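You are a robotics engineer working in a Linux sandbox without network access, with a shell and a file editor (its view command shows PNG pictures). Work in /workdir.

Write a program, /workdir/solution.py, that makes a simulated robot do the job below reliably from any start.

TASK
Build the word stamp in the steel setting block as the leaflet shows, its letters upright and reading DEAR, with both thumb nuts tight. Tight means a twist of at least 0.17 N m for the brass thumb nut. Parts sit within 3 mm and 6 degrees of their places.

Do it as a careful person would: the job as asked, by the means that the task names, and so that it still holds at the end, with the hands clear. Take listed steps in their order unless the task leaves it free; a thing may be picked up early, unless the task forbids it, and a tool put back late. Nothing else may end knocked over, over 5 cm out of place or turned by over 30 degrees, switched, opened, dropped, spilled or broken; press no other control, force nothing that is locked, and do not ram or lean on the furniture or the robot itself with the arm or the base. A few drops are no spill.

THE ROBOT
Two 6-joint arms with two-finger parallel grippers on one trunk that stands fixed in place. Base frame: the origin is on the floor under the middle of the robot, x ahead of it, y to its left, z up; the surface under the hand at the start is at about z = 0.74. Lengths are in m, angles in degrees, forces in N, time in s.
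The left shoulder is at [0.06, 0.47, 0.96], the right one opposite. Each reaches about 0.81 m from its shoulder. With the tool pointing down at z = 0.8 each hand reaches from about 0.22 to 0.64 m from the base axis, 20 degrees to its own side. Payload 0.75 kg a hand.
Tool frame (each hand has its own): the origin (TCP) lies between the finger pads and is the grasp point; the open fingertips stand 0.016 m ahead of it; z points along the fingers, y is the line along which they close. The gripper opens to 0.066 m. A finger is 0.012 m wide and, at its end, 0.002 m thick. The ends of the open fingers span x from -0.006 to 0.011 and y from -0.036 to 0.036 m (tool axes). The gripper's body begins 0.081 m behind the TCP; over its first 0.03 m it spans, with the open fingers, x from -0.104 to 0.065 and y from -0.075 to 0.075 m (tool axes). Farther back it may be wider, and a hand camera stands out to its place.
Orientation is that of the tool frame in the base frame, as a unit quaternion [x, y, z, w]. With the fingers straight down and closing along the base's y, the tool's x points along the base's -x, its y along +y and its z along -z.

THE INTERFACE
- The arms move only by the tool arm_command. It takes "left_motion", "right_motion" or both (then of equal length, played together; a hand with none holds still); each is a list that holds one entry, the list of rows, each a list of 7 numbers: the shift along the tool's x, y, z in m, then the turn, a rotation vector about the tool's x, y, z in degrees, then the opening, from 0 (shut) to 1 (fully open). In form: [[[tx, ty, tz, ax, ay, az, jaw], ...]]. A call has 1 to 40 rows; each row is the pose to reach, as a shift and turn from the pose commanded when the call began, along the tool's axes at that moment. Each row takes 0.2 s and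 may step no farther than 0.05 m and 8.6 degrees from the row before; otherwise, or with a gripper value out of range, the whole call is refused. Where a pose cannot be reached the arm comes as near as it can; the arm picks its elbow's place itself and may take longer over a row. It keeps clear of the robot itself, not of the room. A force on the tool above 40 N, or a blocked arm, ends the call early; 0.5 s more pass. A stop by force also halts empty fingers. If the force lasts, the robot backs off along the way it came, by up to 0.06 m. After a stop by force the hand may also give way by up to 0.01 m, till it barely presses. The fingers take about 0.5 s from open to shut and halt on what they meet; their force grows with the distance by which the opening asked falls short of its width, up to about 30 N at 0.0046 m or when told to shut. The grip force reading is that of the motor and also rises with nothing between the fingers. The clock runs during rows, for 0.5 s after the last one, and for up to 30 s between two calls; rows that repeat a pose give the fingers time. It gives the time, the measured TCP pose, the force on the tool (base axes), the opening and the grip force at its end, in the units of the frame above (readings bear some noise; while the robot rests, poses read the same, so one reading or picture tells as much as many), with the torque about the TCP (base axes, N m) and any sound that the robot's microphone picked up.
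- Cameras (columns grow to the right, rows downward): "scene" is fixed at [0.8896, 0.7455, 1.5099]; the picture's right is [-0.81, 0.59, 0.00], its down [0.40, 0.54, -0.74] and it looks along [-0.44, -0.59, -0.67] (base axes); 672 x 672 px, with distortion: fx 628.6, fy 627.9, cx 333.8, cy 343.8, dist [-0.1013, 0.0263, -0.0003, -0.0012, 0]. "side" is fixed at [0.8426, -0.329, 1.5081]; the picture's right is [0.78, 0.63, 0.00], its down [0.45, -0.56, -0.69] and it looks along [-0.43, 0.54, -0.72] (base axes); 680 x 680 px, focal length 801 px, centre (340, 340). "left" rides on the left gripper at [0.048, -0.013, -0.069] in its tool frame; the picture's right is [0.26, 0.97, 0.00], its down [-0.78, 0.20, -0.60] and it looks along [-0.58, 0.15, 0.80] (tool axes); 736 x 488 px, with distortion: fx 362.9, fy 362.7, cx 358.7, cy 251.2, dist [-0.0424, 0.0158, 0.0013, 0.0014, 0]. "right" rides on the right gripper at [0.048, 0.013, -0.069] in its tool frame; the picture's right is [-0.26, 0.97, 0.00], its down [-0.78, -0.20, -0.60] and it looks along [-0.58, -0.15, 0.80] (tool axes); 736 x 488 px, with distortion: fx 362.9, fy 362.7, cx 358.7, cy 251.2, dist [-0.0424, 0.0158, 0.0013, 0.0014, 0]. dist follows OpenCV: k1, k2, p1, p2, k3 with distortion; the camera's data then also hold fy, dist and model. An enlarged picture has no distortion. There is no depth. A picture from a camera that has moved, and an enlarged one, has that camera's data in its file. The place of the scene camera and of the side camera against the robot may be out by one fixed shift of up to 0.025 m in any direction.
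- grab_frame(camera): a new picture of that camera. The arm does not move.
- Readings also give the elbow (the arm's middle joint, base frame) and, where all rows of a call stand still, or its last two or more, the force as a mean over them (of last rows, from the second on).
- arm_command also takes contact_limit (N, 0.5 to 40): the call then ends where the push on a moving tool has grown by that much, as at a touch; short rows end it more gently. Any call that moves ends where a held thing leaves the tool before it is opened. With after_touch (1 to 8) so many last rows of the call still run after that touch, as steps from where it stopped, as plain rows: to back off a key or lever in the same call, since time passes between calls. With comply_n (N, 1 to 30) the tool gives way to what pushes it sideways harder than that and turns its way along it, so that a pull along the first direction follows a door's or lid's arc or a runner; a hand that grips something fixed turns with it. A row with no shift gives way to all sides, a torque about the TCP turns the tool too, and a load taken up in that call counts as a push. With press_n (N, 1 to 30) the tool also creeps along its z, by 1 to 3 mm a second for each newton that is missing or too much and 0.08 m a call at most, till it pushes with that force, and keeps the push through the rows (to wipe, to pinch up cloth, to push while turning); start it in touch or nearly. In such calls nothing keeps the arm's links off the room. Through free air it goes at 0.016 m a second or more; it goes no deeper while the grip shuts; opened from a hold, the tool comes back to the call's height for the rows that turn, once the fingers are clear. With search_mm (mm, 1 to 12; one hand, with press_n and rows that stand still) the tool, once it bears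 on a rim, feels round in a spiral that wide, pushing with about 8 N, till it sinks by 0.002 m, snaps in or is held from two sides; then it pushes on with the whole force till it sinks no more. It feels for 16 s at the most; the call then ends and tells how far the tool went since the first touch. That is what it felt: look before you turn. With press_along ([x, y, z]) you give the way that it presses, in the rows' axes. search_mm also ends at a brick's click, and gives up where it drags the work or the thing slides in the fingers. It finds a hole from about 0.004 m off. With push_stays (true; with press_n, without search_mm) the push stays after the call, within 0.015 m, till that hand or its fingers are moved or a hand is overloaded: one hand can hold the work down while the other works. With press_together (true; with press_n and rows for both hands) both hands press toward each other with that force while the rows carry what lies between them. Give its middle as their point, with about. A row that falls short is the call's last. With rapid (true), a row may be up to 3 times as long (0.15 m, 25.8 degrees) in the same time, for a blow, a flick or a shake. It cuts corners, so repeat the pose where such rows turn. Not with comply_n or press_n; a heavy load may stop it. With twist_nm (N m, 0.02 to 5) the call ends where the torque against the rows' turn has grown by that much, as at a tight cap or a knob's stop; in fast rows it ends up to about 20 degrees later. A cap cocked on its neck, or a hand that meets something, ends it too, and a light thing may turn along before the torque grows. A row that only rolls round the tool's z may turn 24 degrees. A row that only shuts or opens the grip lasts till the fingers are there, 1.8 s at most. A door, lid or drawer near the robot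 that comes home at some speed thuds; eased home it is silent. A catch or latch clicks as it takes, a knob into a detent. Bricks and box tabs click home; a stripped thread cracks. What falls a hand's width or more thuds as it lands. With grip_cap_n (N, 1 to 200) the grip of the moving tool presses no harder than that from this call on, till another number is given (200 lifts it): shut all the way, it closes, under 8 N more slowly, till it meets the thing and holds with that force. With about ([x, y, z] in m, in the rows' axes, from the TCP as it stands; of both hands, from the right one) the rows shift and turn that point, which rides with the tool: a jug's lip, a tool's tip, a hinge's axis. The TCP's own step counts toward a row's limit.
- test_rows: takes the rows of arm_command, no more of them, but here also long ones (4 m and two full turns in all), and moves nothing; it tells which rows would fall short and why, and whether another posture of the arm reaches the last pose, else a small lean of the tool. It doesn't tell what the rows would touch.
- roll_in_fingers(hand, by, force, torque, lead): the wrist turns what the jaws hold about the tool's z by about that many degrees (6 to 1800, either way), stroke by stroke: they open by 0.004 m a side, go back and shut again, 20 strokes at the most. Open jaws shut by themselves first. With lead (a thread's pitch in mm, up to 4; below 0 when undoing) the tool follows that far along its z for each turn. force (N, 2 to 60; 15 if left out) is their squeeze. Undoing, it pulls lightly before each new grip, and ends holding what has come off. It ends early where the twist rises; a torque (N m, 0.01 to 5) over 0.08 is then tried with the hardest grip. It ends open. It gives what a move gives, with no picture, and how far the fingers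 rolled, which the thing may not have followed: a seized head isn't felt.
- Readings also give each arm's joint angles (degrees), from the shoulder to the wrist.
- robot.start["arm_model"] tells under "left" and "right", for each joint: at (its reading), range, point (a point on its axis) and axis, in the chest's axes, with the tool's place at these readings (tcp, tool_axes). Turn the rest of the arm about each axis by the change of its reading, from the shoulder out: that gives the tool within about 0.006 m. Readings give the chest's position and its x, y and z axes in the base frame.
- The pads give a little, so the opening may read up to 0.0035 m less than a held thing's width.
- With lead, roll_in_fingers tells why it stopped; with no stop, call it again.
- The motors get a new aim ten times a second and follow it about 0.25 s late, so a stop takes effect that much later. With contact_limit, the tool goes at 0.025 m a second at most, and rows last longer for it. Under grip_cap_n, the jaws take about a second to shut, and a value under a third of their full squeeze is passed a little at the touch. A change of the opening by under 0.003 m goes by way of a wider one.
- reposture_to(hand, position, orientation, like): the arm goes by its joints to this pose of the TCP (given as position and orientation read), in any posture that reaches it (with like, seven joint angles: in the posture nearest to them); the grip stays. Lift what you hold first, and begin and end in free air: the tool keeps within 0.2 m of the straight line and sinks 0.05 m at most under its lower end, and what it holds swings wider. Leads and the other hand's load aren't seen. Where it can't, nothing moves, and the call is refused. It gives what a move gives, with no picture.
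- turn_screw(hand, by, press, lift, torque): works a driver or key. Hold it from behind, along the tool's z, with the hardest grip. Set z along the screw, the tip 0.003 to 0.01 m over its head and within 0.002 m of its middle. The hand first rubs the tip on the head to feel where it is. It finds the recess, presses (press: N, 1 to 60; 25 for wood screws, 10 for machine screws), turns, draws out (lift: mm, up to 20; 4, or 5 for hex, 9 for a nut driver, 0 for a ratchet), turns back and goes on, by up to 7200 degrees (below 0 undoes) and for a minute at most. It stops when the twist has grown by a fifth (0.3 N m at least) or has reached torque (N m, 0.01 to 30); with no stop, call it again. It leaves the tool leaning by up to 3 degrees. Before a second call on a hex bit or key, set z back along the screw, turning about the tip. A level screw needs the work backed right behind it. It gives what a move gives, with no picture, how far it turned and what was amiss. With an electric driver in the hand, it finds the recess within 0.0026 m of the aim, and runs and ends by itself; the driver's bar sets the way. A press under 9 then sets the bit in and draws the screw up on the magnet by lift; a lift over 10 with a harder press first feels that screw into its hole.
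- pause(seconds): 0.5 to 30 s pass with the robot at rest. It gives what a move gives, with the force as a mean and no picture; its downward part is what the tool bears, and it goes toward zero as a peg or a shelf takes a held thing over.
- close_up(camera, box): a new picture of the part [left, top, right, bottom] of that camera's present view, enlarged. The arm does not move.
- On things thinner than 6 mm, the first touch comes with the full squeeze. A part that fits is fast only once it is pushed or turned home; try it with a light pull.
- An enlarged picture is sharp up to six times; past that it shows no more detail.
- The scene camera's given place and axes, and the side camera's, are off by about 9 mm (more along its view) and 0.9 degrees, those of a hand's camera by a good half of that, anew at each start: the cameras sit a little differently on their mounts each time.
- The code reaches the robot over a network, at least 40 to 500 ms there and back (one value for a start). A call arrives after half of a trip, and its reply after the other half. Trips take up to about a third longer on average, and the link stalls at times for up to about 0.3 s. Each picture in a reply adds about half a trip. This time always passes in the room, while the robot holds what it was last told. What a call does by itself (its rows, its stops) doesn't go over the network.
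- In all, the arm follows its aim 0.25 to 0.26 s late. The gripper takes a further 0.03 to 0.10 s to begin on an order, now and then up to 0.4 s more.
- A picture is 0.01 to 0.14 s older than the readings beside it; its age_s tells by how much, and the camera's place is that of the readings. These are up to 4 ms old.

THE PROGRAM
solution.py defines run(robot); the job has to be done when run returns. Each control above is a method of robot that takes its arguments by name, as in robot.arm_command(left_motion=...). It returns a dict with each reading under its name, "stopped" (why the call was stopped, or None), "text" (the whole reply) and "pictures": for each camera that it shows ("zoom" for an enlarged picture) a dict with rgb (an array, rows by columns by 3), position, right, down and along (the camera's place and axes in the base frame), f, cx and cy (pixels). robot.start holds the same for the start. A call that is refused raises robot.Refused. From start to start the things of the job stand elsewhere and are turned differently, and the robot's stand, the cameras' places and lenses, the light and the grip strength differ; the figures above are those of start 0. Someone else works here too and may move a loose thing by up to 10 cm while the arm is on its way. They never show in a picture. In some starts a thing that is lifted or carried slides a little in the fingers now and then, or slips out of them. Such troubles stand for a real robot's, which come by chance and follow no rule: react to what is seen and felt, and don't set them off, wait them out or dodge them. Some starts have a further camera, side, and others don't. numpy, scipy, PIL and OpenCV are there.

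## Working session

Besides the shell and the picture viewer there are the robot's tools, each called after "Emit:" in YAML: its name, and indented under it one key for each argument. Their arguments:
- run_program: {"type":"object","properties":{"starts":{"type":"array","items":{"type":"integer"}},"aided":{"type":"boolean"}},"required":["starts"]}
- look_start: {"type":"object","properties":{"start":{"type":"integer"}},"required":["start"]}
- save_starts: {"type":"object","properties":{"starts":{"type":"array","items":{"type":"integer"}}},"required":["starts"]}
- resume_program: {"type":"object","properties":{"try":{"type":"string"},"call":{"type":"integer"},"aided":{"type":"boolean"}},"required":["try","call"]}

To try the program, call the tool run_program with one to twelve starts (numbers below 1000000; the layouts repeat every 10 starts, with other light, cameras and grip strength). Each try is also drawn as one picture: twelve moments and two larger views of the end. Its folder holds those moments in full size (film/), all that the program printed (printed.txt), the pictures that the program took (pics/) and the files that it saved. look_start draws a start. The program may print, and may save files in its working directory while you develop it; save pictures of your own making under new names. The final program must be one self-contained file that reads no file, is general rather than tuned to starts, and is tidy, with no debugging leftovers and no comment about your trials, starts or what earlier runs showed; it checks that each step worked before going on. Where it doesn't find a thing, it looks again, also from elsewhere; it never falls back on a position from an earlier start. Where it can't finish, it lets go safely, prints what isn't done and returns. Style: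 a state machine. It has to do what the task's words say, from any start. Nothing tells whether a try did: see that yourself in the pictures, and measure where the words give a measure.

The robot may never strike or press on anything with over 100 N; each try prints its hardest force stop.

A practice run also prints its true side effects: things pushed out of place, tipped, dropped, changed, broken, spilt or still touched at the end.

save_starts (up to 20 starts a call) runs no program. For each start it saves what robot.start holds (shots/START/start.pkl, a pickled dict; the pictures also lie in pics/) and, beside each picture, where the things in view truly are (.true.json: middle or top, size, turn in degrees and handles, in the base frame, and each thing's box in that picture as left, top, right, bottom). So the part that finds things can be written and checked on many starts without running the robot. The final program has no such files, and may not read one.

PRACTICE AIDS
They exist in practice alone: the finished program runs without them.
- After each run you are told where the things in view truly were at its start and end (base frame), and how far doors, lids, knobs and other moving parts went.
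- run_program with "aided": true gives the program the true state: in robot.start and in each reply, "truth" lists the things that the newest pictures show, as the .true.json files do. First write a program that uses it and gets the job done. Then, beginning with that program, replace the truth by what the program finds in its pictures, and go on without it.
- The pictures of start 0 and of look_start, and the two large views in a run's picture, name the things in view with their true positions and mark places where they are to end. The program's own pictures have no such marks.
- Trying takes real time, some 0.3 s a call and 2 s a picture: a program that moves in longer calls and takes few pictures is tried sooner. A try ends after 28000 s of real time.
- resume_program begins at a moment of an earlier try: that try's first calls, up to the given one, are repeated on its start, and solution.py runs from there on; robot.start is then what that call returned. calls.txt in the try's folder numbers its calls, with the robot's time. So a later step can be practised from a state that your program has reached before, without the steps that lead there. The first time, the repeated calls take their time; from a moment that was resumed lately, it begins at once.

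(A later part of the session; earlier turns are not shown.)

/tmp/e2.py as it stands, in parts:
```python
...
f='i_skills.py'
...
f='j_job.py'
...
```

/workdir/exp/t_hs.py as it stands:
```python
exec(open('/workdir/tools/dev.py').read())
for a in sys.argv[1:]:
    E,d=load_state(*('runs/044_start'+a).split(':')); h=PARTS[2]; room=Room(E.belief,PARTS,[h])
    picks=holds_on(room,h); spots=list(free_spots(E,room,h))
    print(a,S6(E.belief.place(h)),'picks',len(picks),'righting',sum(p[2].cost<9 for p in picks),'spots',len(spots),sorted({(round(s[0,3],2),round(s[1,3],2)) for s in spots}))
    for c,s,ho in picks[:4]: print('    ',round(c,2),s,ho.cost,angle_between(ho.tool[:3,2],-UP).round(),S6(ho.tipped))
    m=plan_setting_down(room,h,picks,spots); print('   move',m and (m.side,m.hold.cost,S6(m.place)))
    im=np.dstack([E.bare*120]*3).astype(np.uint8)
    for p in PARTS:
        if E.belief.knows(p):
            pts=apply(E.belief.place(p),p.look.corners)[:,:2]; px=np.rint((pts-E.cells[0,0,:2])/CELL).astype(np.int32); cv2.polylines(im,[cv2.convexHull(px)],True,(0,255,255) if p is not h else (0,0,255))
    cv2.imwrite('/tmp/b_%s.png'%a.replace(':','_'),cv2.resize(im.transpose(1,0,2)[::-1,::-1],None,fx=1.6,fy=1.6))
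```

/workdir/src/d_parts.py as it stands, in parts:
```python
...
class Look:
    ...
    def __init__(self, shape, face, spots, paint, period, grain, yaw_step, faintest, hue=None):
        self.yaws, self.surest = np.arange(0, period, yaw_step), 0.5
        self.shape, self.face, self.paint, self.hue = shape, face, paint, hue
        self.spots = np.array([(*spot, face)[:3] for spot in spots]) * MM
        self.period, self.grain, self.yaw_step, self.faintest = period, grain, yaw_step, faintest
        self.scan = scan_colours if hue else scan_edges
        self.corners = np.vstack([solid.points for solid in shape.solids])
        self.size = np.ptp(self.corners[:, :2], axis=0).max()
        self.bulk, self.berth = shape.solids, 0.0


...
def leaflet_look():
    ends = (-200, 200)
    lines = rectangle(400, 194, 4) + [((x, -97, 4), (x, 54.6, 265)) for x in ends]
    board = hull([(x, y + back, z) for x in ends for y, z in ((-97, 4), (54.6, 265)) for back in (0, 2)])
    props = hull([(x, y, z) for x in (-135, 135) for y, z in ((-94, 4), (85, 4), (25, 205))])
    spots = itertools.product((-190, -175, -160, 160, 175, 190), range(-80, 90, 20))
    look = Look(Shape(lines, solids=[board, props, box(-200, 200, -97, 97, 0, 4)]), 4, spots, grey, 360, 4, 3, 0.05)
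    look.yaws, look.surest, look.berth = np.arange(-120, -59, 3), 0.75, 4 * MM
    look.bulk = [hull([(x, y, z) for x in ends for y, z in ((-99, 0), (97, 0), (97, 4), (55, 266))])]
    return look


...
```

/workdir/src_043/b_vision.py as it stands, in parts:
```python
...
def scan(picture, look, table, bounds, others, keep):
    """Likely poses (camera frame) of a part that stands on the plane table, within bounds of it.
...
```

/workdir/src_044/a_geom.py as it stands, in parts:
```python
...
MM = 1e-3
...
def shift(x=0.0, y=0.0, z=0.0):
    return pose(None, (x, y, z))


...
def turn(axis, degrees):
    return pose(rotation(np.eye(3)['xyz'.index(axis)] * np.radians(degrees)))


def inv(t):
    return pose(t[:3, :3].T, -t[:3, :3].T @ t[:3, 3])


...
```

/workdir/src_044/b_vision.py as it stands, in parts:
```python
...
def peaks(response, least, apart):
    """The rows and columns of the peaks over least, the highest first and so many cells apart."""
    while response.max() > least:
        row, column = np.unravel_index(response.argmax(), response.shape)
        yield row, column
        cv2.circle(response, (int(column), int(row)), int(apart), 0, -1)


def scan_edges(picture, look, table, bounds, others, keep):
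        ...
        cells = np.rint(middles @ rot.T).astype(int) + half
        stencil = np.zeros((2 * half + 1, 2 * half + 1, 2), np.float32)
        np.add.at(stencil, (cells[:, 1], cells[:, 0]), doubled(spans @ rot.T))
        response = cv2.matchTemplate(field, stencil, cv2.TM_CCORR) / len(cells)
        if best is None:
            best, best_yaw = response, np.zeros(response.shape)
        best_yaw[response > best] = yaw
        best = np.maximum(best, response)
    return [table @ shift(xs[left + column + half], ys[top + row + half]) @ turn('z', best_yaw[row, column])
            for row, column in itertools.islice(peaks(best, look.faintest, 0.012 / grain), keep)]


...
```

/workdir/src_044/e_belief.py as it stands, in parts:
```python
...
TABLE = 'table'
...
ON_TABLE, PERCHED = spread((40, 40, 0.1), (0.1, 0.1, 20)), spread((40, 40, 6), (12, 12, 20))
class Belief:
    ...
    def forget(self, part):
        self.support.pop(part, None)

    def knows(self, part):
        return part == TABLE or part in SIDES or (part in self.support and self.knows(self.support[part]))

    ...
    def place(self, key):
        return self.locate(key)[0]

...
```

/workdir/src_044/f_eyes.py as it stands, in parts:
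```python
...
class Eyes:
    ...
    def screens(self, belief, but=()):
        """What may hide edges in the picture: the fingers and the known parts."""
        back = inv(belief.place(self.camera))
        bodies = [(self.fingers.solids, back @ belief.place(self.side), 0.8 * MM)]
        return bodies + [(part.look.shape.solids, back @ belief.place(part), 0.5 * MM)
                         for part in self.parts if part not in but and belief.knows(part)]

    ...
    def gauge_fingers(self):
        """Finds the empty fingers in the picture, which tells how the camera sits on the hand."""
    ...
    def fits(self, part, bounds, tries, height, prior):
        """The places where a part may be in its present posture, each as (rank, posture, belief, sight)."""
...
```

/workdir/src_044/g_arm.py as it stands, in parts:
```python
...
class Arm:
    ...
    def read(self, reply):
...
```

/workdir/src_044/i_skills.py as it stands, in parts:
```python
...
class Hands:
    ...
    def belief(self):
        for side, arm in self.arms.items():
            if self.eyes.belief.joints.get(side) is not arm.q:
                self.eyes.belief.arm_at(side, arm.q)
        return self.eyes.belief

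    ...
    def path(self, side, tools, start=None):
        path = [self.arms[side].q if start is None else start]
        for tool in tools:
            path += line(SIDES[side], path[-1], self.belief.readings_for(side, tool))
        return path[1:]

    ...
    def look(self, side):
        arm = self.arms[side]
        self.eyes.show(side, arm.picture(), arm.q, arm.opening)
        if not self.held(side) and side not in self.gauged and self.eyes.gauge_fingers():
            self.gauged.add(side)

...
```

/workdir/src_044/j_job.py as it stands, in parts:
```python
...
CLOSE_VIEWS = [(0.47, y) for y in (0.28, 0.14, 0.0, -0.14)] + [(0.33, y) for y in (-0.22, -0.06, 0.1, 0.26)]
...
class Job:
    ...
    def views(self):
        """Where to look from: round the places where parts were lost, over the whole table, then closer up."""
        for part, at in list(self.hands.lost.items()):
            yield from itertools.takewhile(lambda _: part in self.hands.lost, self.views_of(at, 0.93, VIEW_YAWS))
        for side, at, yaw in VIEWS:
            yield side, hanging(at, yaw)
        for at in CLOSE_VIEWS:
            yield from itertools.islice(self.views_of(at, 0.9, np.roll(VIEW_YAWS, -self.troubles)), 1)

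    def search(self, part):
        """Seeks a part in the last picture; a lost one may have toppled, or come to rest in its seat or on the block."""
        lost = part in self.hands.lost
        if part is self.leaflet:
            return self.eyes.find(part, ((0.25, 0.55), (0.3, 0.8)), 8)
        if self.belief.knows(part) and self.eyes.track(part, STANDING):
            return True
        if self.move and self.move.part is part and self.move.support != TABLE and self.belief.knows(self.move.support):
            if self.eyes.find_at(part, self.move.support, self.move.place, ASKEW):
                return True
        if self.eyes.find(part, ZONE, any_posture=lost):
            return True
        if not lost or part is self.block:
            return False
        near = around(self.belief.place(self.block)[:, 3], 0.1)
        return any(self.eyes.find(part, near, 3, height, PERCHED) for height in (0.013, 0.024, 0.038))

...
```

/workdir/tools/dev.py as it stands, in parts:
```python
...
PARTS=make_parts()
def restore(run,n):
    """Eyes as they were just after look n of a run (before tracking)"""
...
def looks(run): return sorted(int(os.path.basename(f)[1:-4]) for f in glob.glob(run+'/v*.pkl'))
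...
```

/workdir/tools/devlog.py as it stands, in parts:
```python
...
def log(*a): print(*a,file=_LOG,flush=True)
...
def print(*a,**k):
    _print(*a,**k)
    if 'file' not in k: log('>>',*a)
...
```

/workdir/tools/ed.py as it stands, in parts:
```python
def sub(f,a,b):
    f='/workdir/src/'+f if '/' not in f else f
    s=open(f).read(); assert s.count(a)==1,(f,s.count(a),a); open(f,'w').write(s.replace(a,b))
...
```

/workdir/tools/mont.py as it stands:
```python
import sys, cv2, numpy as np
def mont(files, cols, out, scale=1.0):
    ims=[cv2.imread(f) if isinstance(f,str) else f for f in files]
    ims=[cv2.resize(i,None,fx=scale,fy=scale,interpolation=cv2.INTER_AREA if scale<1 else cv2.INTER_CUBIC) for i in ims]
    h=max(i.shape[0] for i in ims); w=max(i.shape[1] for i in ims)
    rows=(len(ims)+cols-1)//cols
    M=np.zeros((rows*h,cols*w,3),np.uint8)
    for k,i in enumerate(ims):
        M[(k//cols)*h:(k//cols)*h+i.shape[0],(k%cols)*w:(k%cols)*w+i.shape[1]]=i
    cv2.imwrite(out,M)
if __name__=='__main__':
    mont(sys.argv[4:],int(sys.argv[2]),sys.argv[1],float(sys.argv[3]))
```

View /tmp/c.png

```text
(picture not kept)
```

```bash
cd /workdir; cat > exp/t_leaf2.py <<'E'
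exec(open('/workdir/tools/dev.py').read())
import re
if len(sys.argv)>1: exec(open(sys.argv[1]).read())
L=PARTS[9]
for run in sorted(glob.glob('runs/04[235]_start*')):
    if not os.path.exists(run+'/log.txt'): continue
    m=re.search(r'find leaflet True \S+ table \[(.*?)\]',open(run+'/log.txt').read()); t=np.array(m[1].split(),float)[:2]*MM
    out=[]
    for n in looks(run)[:3]:
        E=restore(run,n); E.belief.forget(L)
        if n==looks(run)[0]: E.gauge_fingers()
        camera, table = E.belief.place(E.camera), E.belief.place(TABLE)
        G=L.look.scan(E.picture,L.look,inv(camera)@table,((0.25, 0.55), (0.3, 0.8)),E.screens(E.belief,[L]),40)
        d=[np.linalg.norm((camera@g)[:2,3]-t) for g in G]
        out.append([i for i,v in enumerate(d) if v<.025][:2] or 'none of %d'%len(d))
    print(run[5:],'y %.2f'%t[1],out,flush=True)
E
python exp/t_leaf2.py
```

```text
042_start134 y 0.51 [[31], [3, 5], [11, 18]]
042_start135 y 0.55 [[27, 36], [0, 1], 'none of 40']
042_start136 y 0.51 [[2, 10], [0, 1], [3, 5]]
042_start137 y 0.49 [[0, 1], [1, 7], [0, 1]]
042_start138 y 0.59 [[0, 2], [7, 15], 'none of 40']
042_start139 y 0.58 [[8, 11], [10, 18], 'none of 40']
042_start140 y 0.48 [[0, 1], [3, 4], [0, 1]]
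042_start141 y 0.53 [[1, 4], [1, 6], 'none of 0']
042_start142 y 0.49 [[0, 6], [0, 1], [0, 1]]
042_start143 y 0.50 [[5, 17], [3, 5], [0, 1]]
042_start144 y 0.51 [[16, 27], [0, 1], [0, 1]]
042_start145 y 0.56 [[13, 20], [0, 1], 'none of 32']
043_start146 y 0.52 [[9, 15], [0, 1], 'none of 40']
043_start147 y 0.49 [[0, 1], [0, 2], [1, 39]]
043_start148 y 0.59 [[0, 1], [14, 22], [14]]
043_start149 y 0.58 [[0, 6], [0, 3], [6, 30]]
043_start150 y 0.48 [[1, 2], [3, 4], [1, 5]]
043_start151 y 0.54 [[2, 4], [1, 5], [4]]
043_start152 y 0.49 [[0, 7], [0, 1], [14]]
043_start153 y 0.49 [[13, 26], [0, 2], 'none of 40']
043_start154 y 0.51 [[22, 23], [2, 10], 'none of 40']
043_start155 y 0.55 [[9, 16], [0, 1], [5, 26]]
043_start156 y 0.52 [[15, 20], [0, 1], [4, 31]]
043_start157 y 0.49 [[0, 1], [0, 1], [0, 15]]
045_start122 y 0.49 [[3, 7], [0, 1], [15]]
045_start148 y 0.59 [[0, 1], [18, 20], [6, 39]]
045_start156 y 0.52 [[13, 22], [0, 1], [19, 38]]
045_start158 y 0.59 [[0, 1], [20, 23], [31]]
045_start159 y 0.58 [[8, 10], [16, 39], 'none of 40']
045_start160 y 0.48 [[3, 11], [0, 1], [32]]
045_start162 y 0.49 [[0, 10], [0, 1], [12]]
045_start163 y 0.50 [[1, 13], [1, 4], [0, 3]]
045_start164 y 0.51 [[8, 18], [0, 1], [35]]
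045_start165 y 0.55 [[23, 27], [0, 1], [32]]
045_start167 y 0.49 [[0, 4], [0, 1], [0, 4]]
```

```bash
cd /workdir; python - <<'E'
exec(open('tools/ed.py').read())
sub('src/b_vision.py',"""    return [table @ shift(xs[left + column + half], ys[top + row + half]) @ turn('z', best_yaw[row, column])
            for row, column in itertools.islice(peaks(best, look.faintest, 0.012 / grain), keep)]""",
"""    return [table @ shift(xs[left + column + half], ys[top + row + half]) @ turn('z', best_yaw[row, column])
            for row, column in itertools.islice(peaks(best, look.faintest, look.apart / grain), keep)]""")
sub('src/d_parts.py',"        self.yaws, self.surest = np.arange(0, period, yaw_step), 0.5\n","        self.yaws, self.surest, self.apart = np.arange(0, period, yaw_step), 0.5, 0.012\n")
sub('src/d_parts.py',"    look.yaws, look.surest, look.berth = np.arange(-120, -59, 3), 0.75, 4 * MM\n","    look.yaws, look.surest, look.apart, look.berth = np.arange(-120, -59, 3), 0.75, 0.03, 4 * MM\n")
E
cat > exp/t_leaf3.py <<'E'
exec(open('/workdir/tools/dev.py').read())
import re
L=PARTS[9]; keep=int(sys.argv[1]); L.look.apart=float(sys.argv[2]); half=int(sys.argv[3])
for run in sorted(glob.glob('runs/04[235]_start*'))[half::2]:
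    if not os.path.exists(run+'/log.txt'): continue
    m=re.search(r'find leaflet True \S+ table \[(.*?)\]',open(run+'/log.txt').read()); t=np.array(m[1].split(),float)[:2]*MM
    out=[]
    for n in looks(run)[:3]:
        E=restore(run,n); E.belief.forget(L)
        if n==looks(run)[0]: E.gauge_fingers()
        t0=time.process_time(); F=list(E.fits(L,((0.25, 0.55), (0.3, 0.8)),keep,0.0,ON_TABLE))
        d=[np.linalg.norm((E.belief.place(E.camera)@f[3].place)[:2,3]-t) for f in F]
        good=[f[0] for f,v in zip(F,d) if v<.015]; bad=[(round(f[0],2),round(v*1e3)) for f,v in zip(F,d) if v>=.015]
        out.append('%d good %.2f %s %.0fs'%(len(good),max(good,default=0),'BAD %s'%[(float(a),b) for a,b in bad[:2]] if bad else '',time.process_time()-t0))
    print(run[5:],' | '.join(out),flush=True)
E
(OMP_NUM_THREADS=1 python exp/t_leaf3.py 16 0.03 0 > /tmp/l0 &  OMP_NUM_THREADS=1 python exp/t_leaf3.py 16 0.03 1 > /tmp/l1; wait); sort /tmp/l0 /tmp/l1
```

```text
042_start134 0 good 0.00 BAD [(0.79, 50)] 5s | 0 good 0.00  4s | 0 good 0.00  4s
042_start135 0 good 0.00 BAD [(0.76, 43), (0.78, 43)] 5s | 0 good 0.00  5s | 0 good 0.00  4s
042_start136 0 good 0.00 BAD [(0.6, 35), (0.57, 55)] 4s | 3 good 0.79  5s | 0 good 0.00  4s
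042_start137 0 good 0.00 BAD [(0.74, 22), (0.75, 22)] 4s | 3 good 0.81  5s | 0 good 0.00  5s
042_start138 0 good 0.00 BAD [(0.83, 16), (0.83, 16)] 5s | 0 good 0.00  5s | 0 good 0.00  4s
042_start139 1 good 0.72 BAD [(0.85, 17)] 5s | 0 good 0.00  4s | 0 good 0.00  3s
042_start140 0 good 0.00 BAD [(0.86, 23), (0.86, 23)] 5s | 2 good 0.76  4s | 0 good 0.00  4s
042_start141 0 good 0.00 BAD [(0.82, 36), (0.85, 36)] 5s | 4 good 0.76  5s | 0 good 0.00  0s
042_start142 3 good 0.80  5s | 4 good 0.82  5s | 0 good 0.00  4s
042_start143 2 good 0.80  5s | 3 good 0.78  5s | 0 good 0.00  4s
042_start144 0 good 0.00 BAD [(0.8, 49)] 5s | 3 good 0.82  5s | 2 good 0.73 BAD [(0.66, 17), (0.58, 17)] 4s
042_start145 0 good 0.00 BAD [(0.82, 43)] 5s | 0 good 0.00  4s | 0 good 0.00  3s
043_start146 0 good 0.00 BAD [(0.83, 60), (0.83, 58)] 4s | 3 good 0.82  4s | 0 good 0.00  4s
043_start147 0 good 0.00 BAD [(0.82, 21), (0.82, 21)] 5s | 3 good 0.80  4s | 1 good 1.00  5s
043_start148 0 good 0.00 BAD [(0.82, 16), (0.78, 16)] 5s | 0 good 0.00  5s | 1 good 1.01 BAD [(0.6, 71), (0.69, 80)] 4s
043_start149 0 good 0.00 BAD [(0.89, 20), (0.66, 24)] 5s | 0 good 0.00  4s | 1 good 0.85  4s
043_start150 0 good 0.00 BAD [(0.86, 26)] 5s | 3 good 0.78  5s | 2 good 0.99  4s
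043_start151 0 good 0.00 BAD [(0.68, 35), (0.68, 35)] 5s | 3 good 0.82  5s | 0 good 0.00  4s
043_start152 3 good 0.75  5s | 4 good 0.84  5s | 1 good 0.83  4s
043_start153 0 good 0.00 BAD [(0.79, 26), (0.79, 26)] 5s | 2 good 0.79  5s | 0 good 0.00  4s
043_start154 0 good 0.00 BAD [(0.76, 51), (0.73, 53)] 5s | 2 good 0.78  4s | 0 good 0.00  4s
043_start155 0 good 0.00 BAD [(0.82, 41), (0.64, 43)] 5s | 3 good 0.66  5s | 1 good 0.88 BAD [(0.55, 88), (0.76, 78)] 4s
043_start156 0 good 0.00 BAD [(0.85, 57), (0.85, 57)] 5s | 3 good 0.79  5s | 0 good 0.00 BAD [(0.99, 18)] 4s
043_start157 0 good 0.00 BAD [(0.86, 17), (0.66, 15)] 5s | 4 good 0.80  5s | 1 good 0.91  4s
045_start122 2 good 0.62  5s | 4 good 0.84  5s | 1 good 0.79  4s
045_start148 0 good 0.00 BAD [(0.84, 17), (0.84, 17)] 6s | 0 good 0.00  5s | 1 good 1.00 BAD [(0.73, 79), (0.73, 79)] 5s
045_start156 0 good 0.00 BAD [(0.85, 56), (0.85, 53)] 5s | 3 good 0.80  5s | 0 good 0.00 BAD [(0.98, 19)] 4s
045_start158 0 good 0.00 BAD [(0.86, 17), (0.86, 17)] 5s | 0 good 0.00  5s | 1 good 0.83 BAD [(0.59, 86), (0.7, 82)] 4s
045_start159 1 good 0.89  5s | 0 good 0.00  4s | 1 good 0.89 BAD [(0.58, 99), (0.74, 78)] 4s
045_start160 0 good 0.00 BAD [(0.89, 26), (0.89, 26)] 4s | 4 good 0.85  4s | 1 good 0.87  4s
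045_start162 2 good 0.70  4s | 3 good 0.81 BAD [(0.82, 19)] 5s | 0 good 0.00 BAD [(0.77, 15)] 4s
045_start163 3 good 0.80  4s | 3 good 0.79  5s | 2 good 1.01  5s
045_start164 0 good 0.00 BAD [(0.84, 45), (0.58, 43)] 5s | 4 good 0.81  4s | 1 good 0.83  4s
045_start165 0 good 0.00 BAD [(0.83, 41)] 5s | 0 good 0.00  4s | 1 good 0.98  4s
045_start167 1 good 0.68  5s | 3 good 0.70  4s | 2 good 1.03  4s
```

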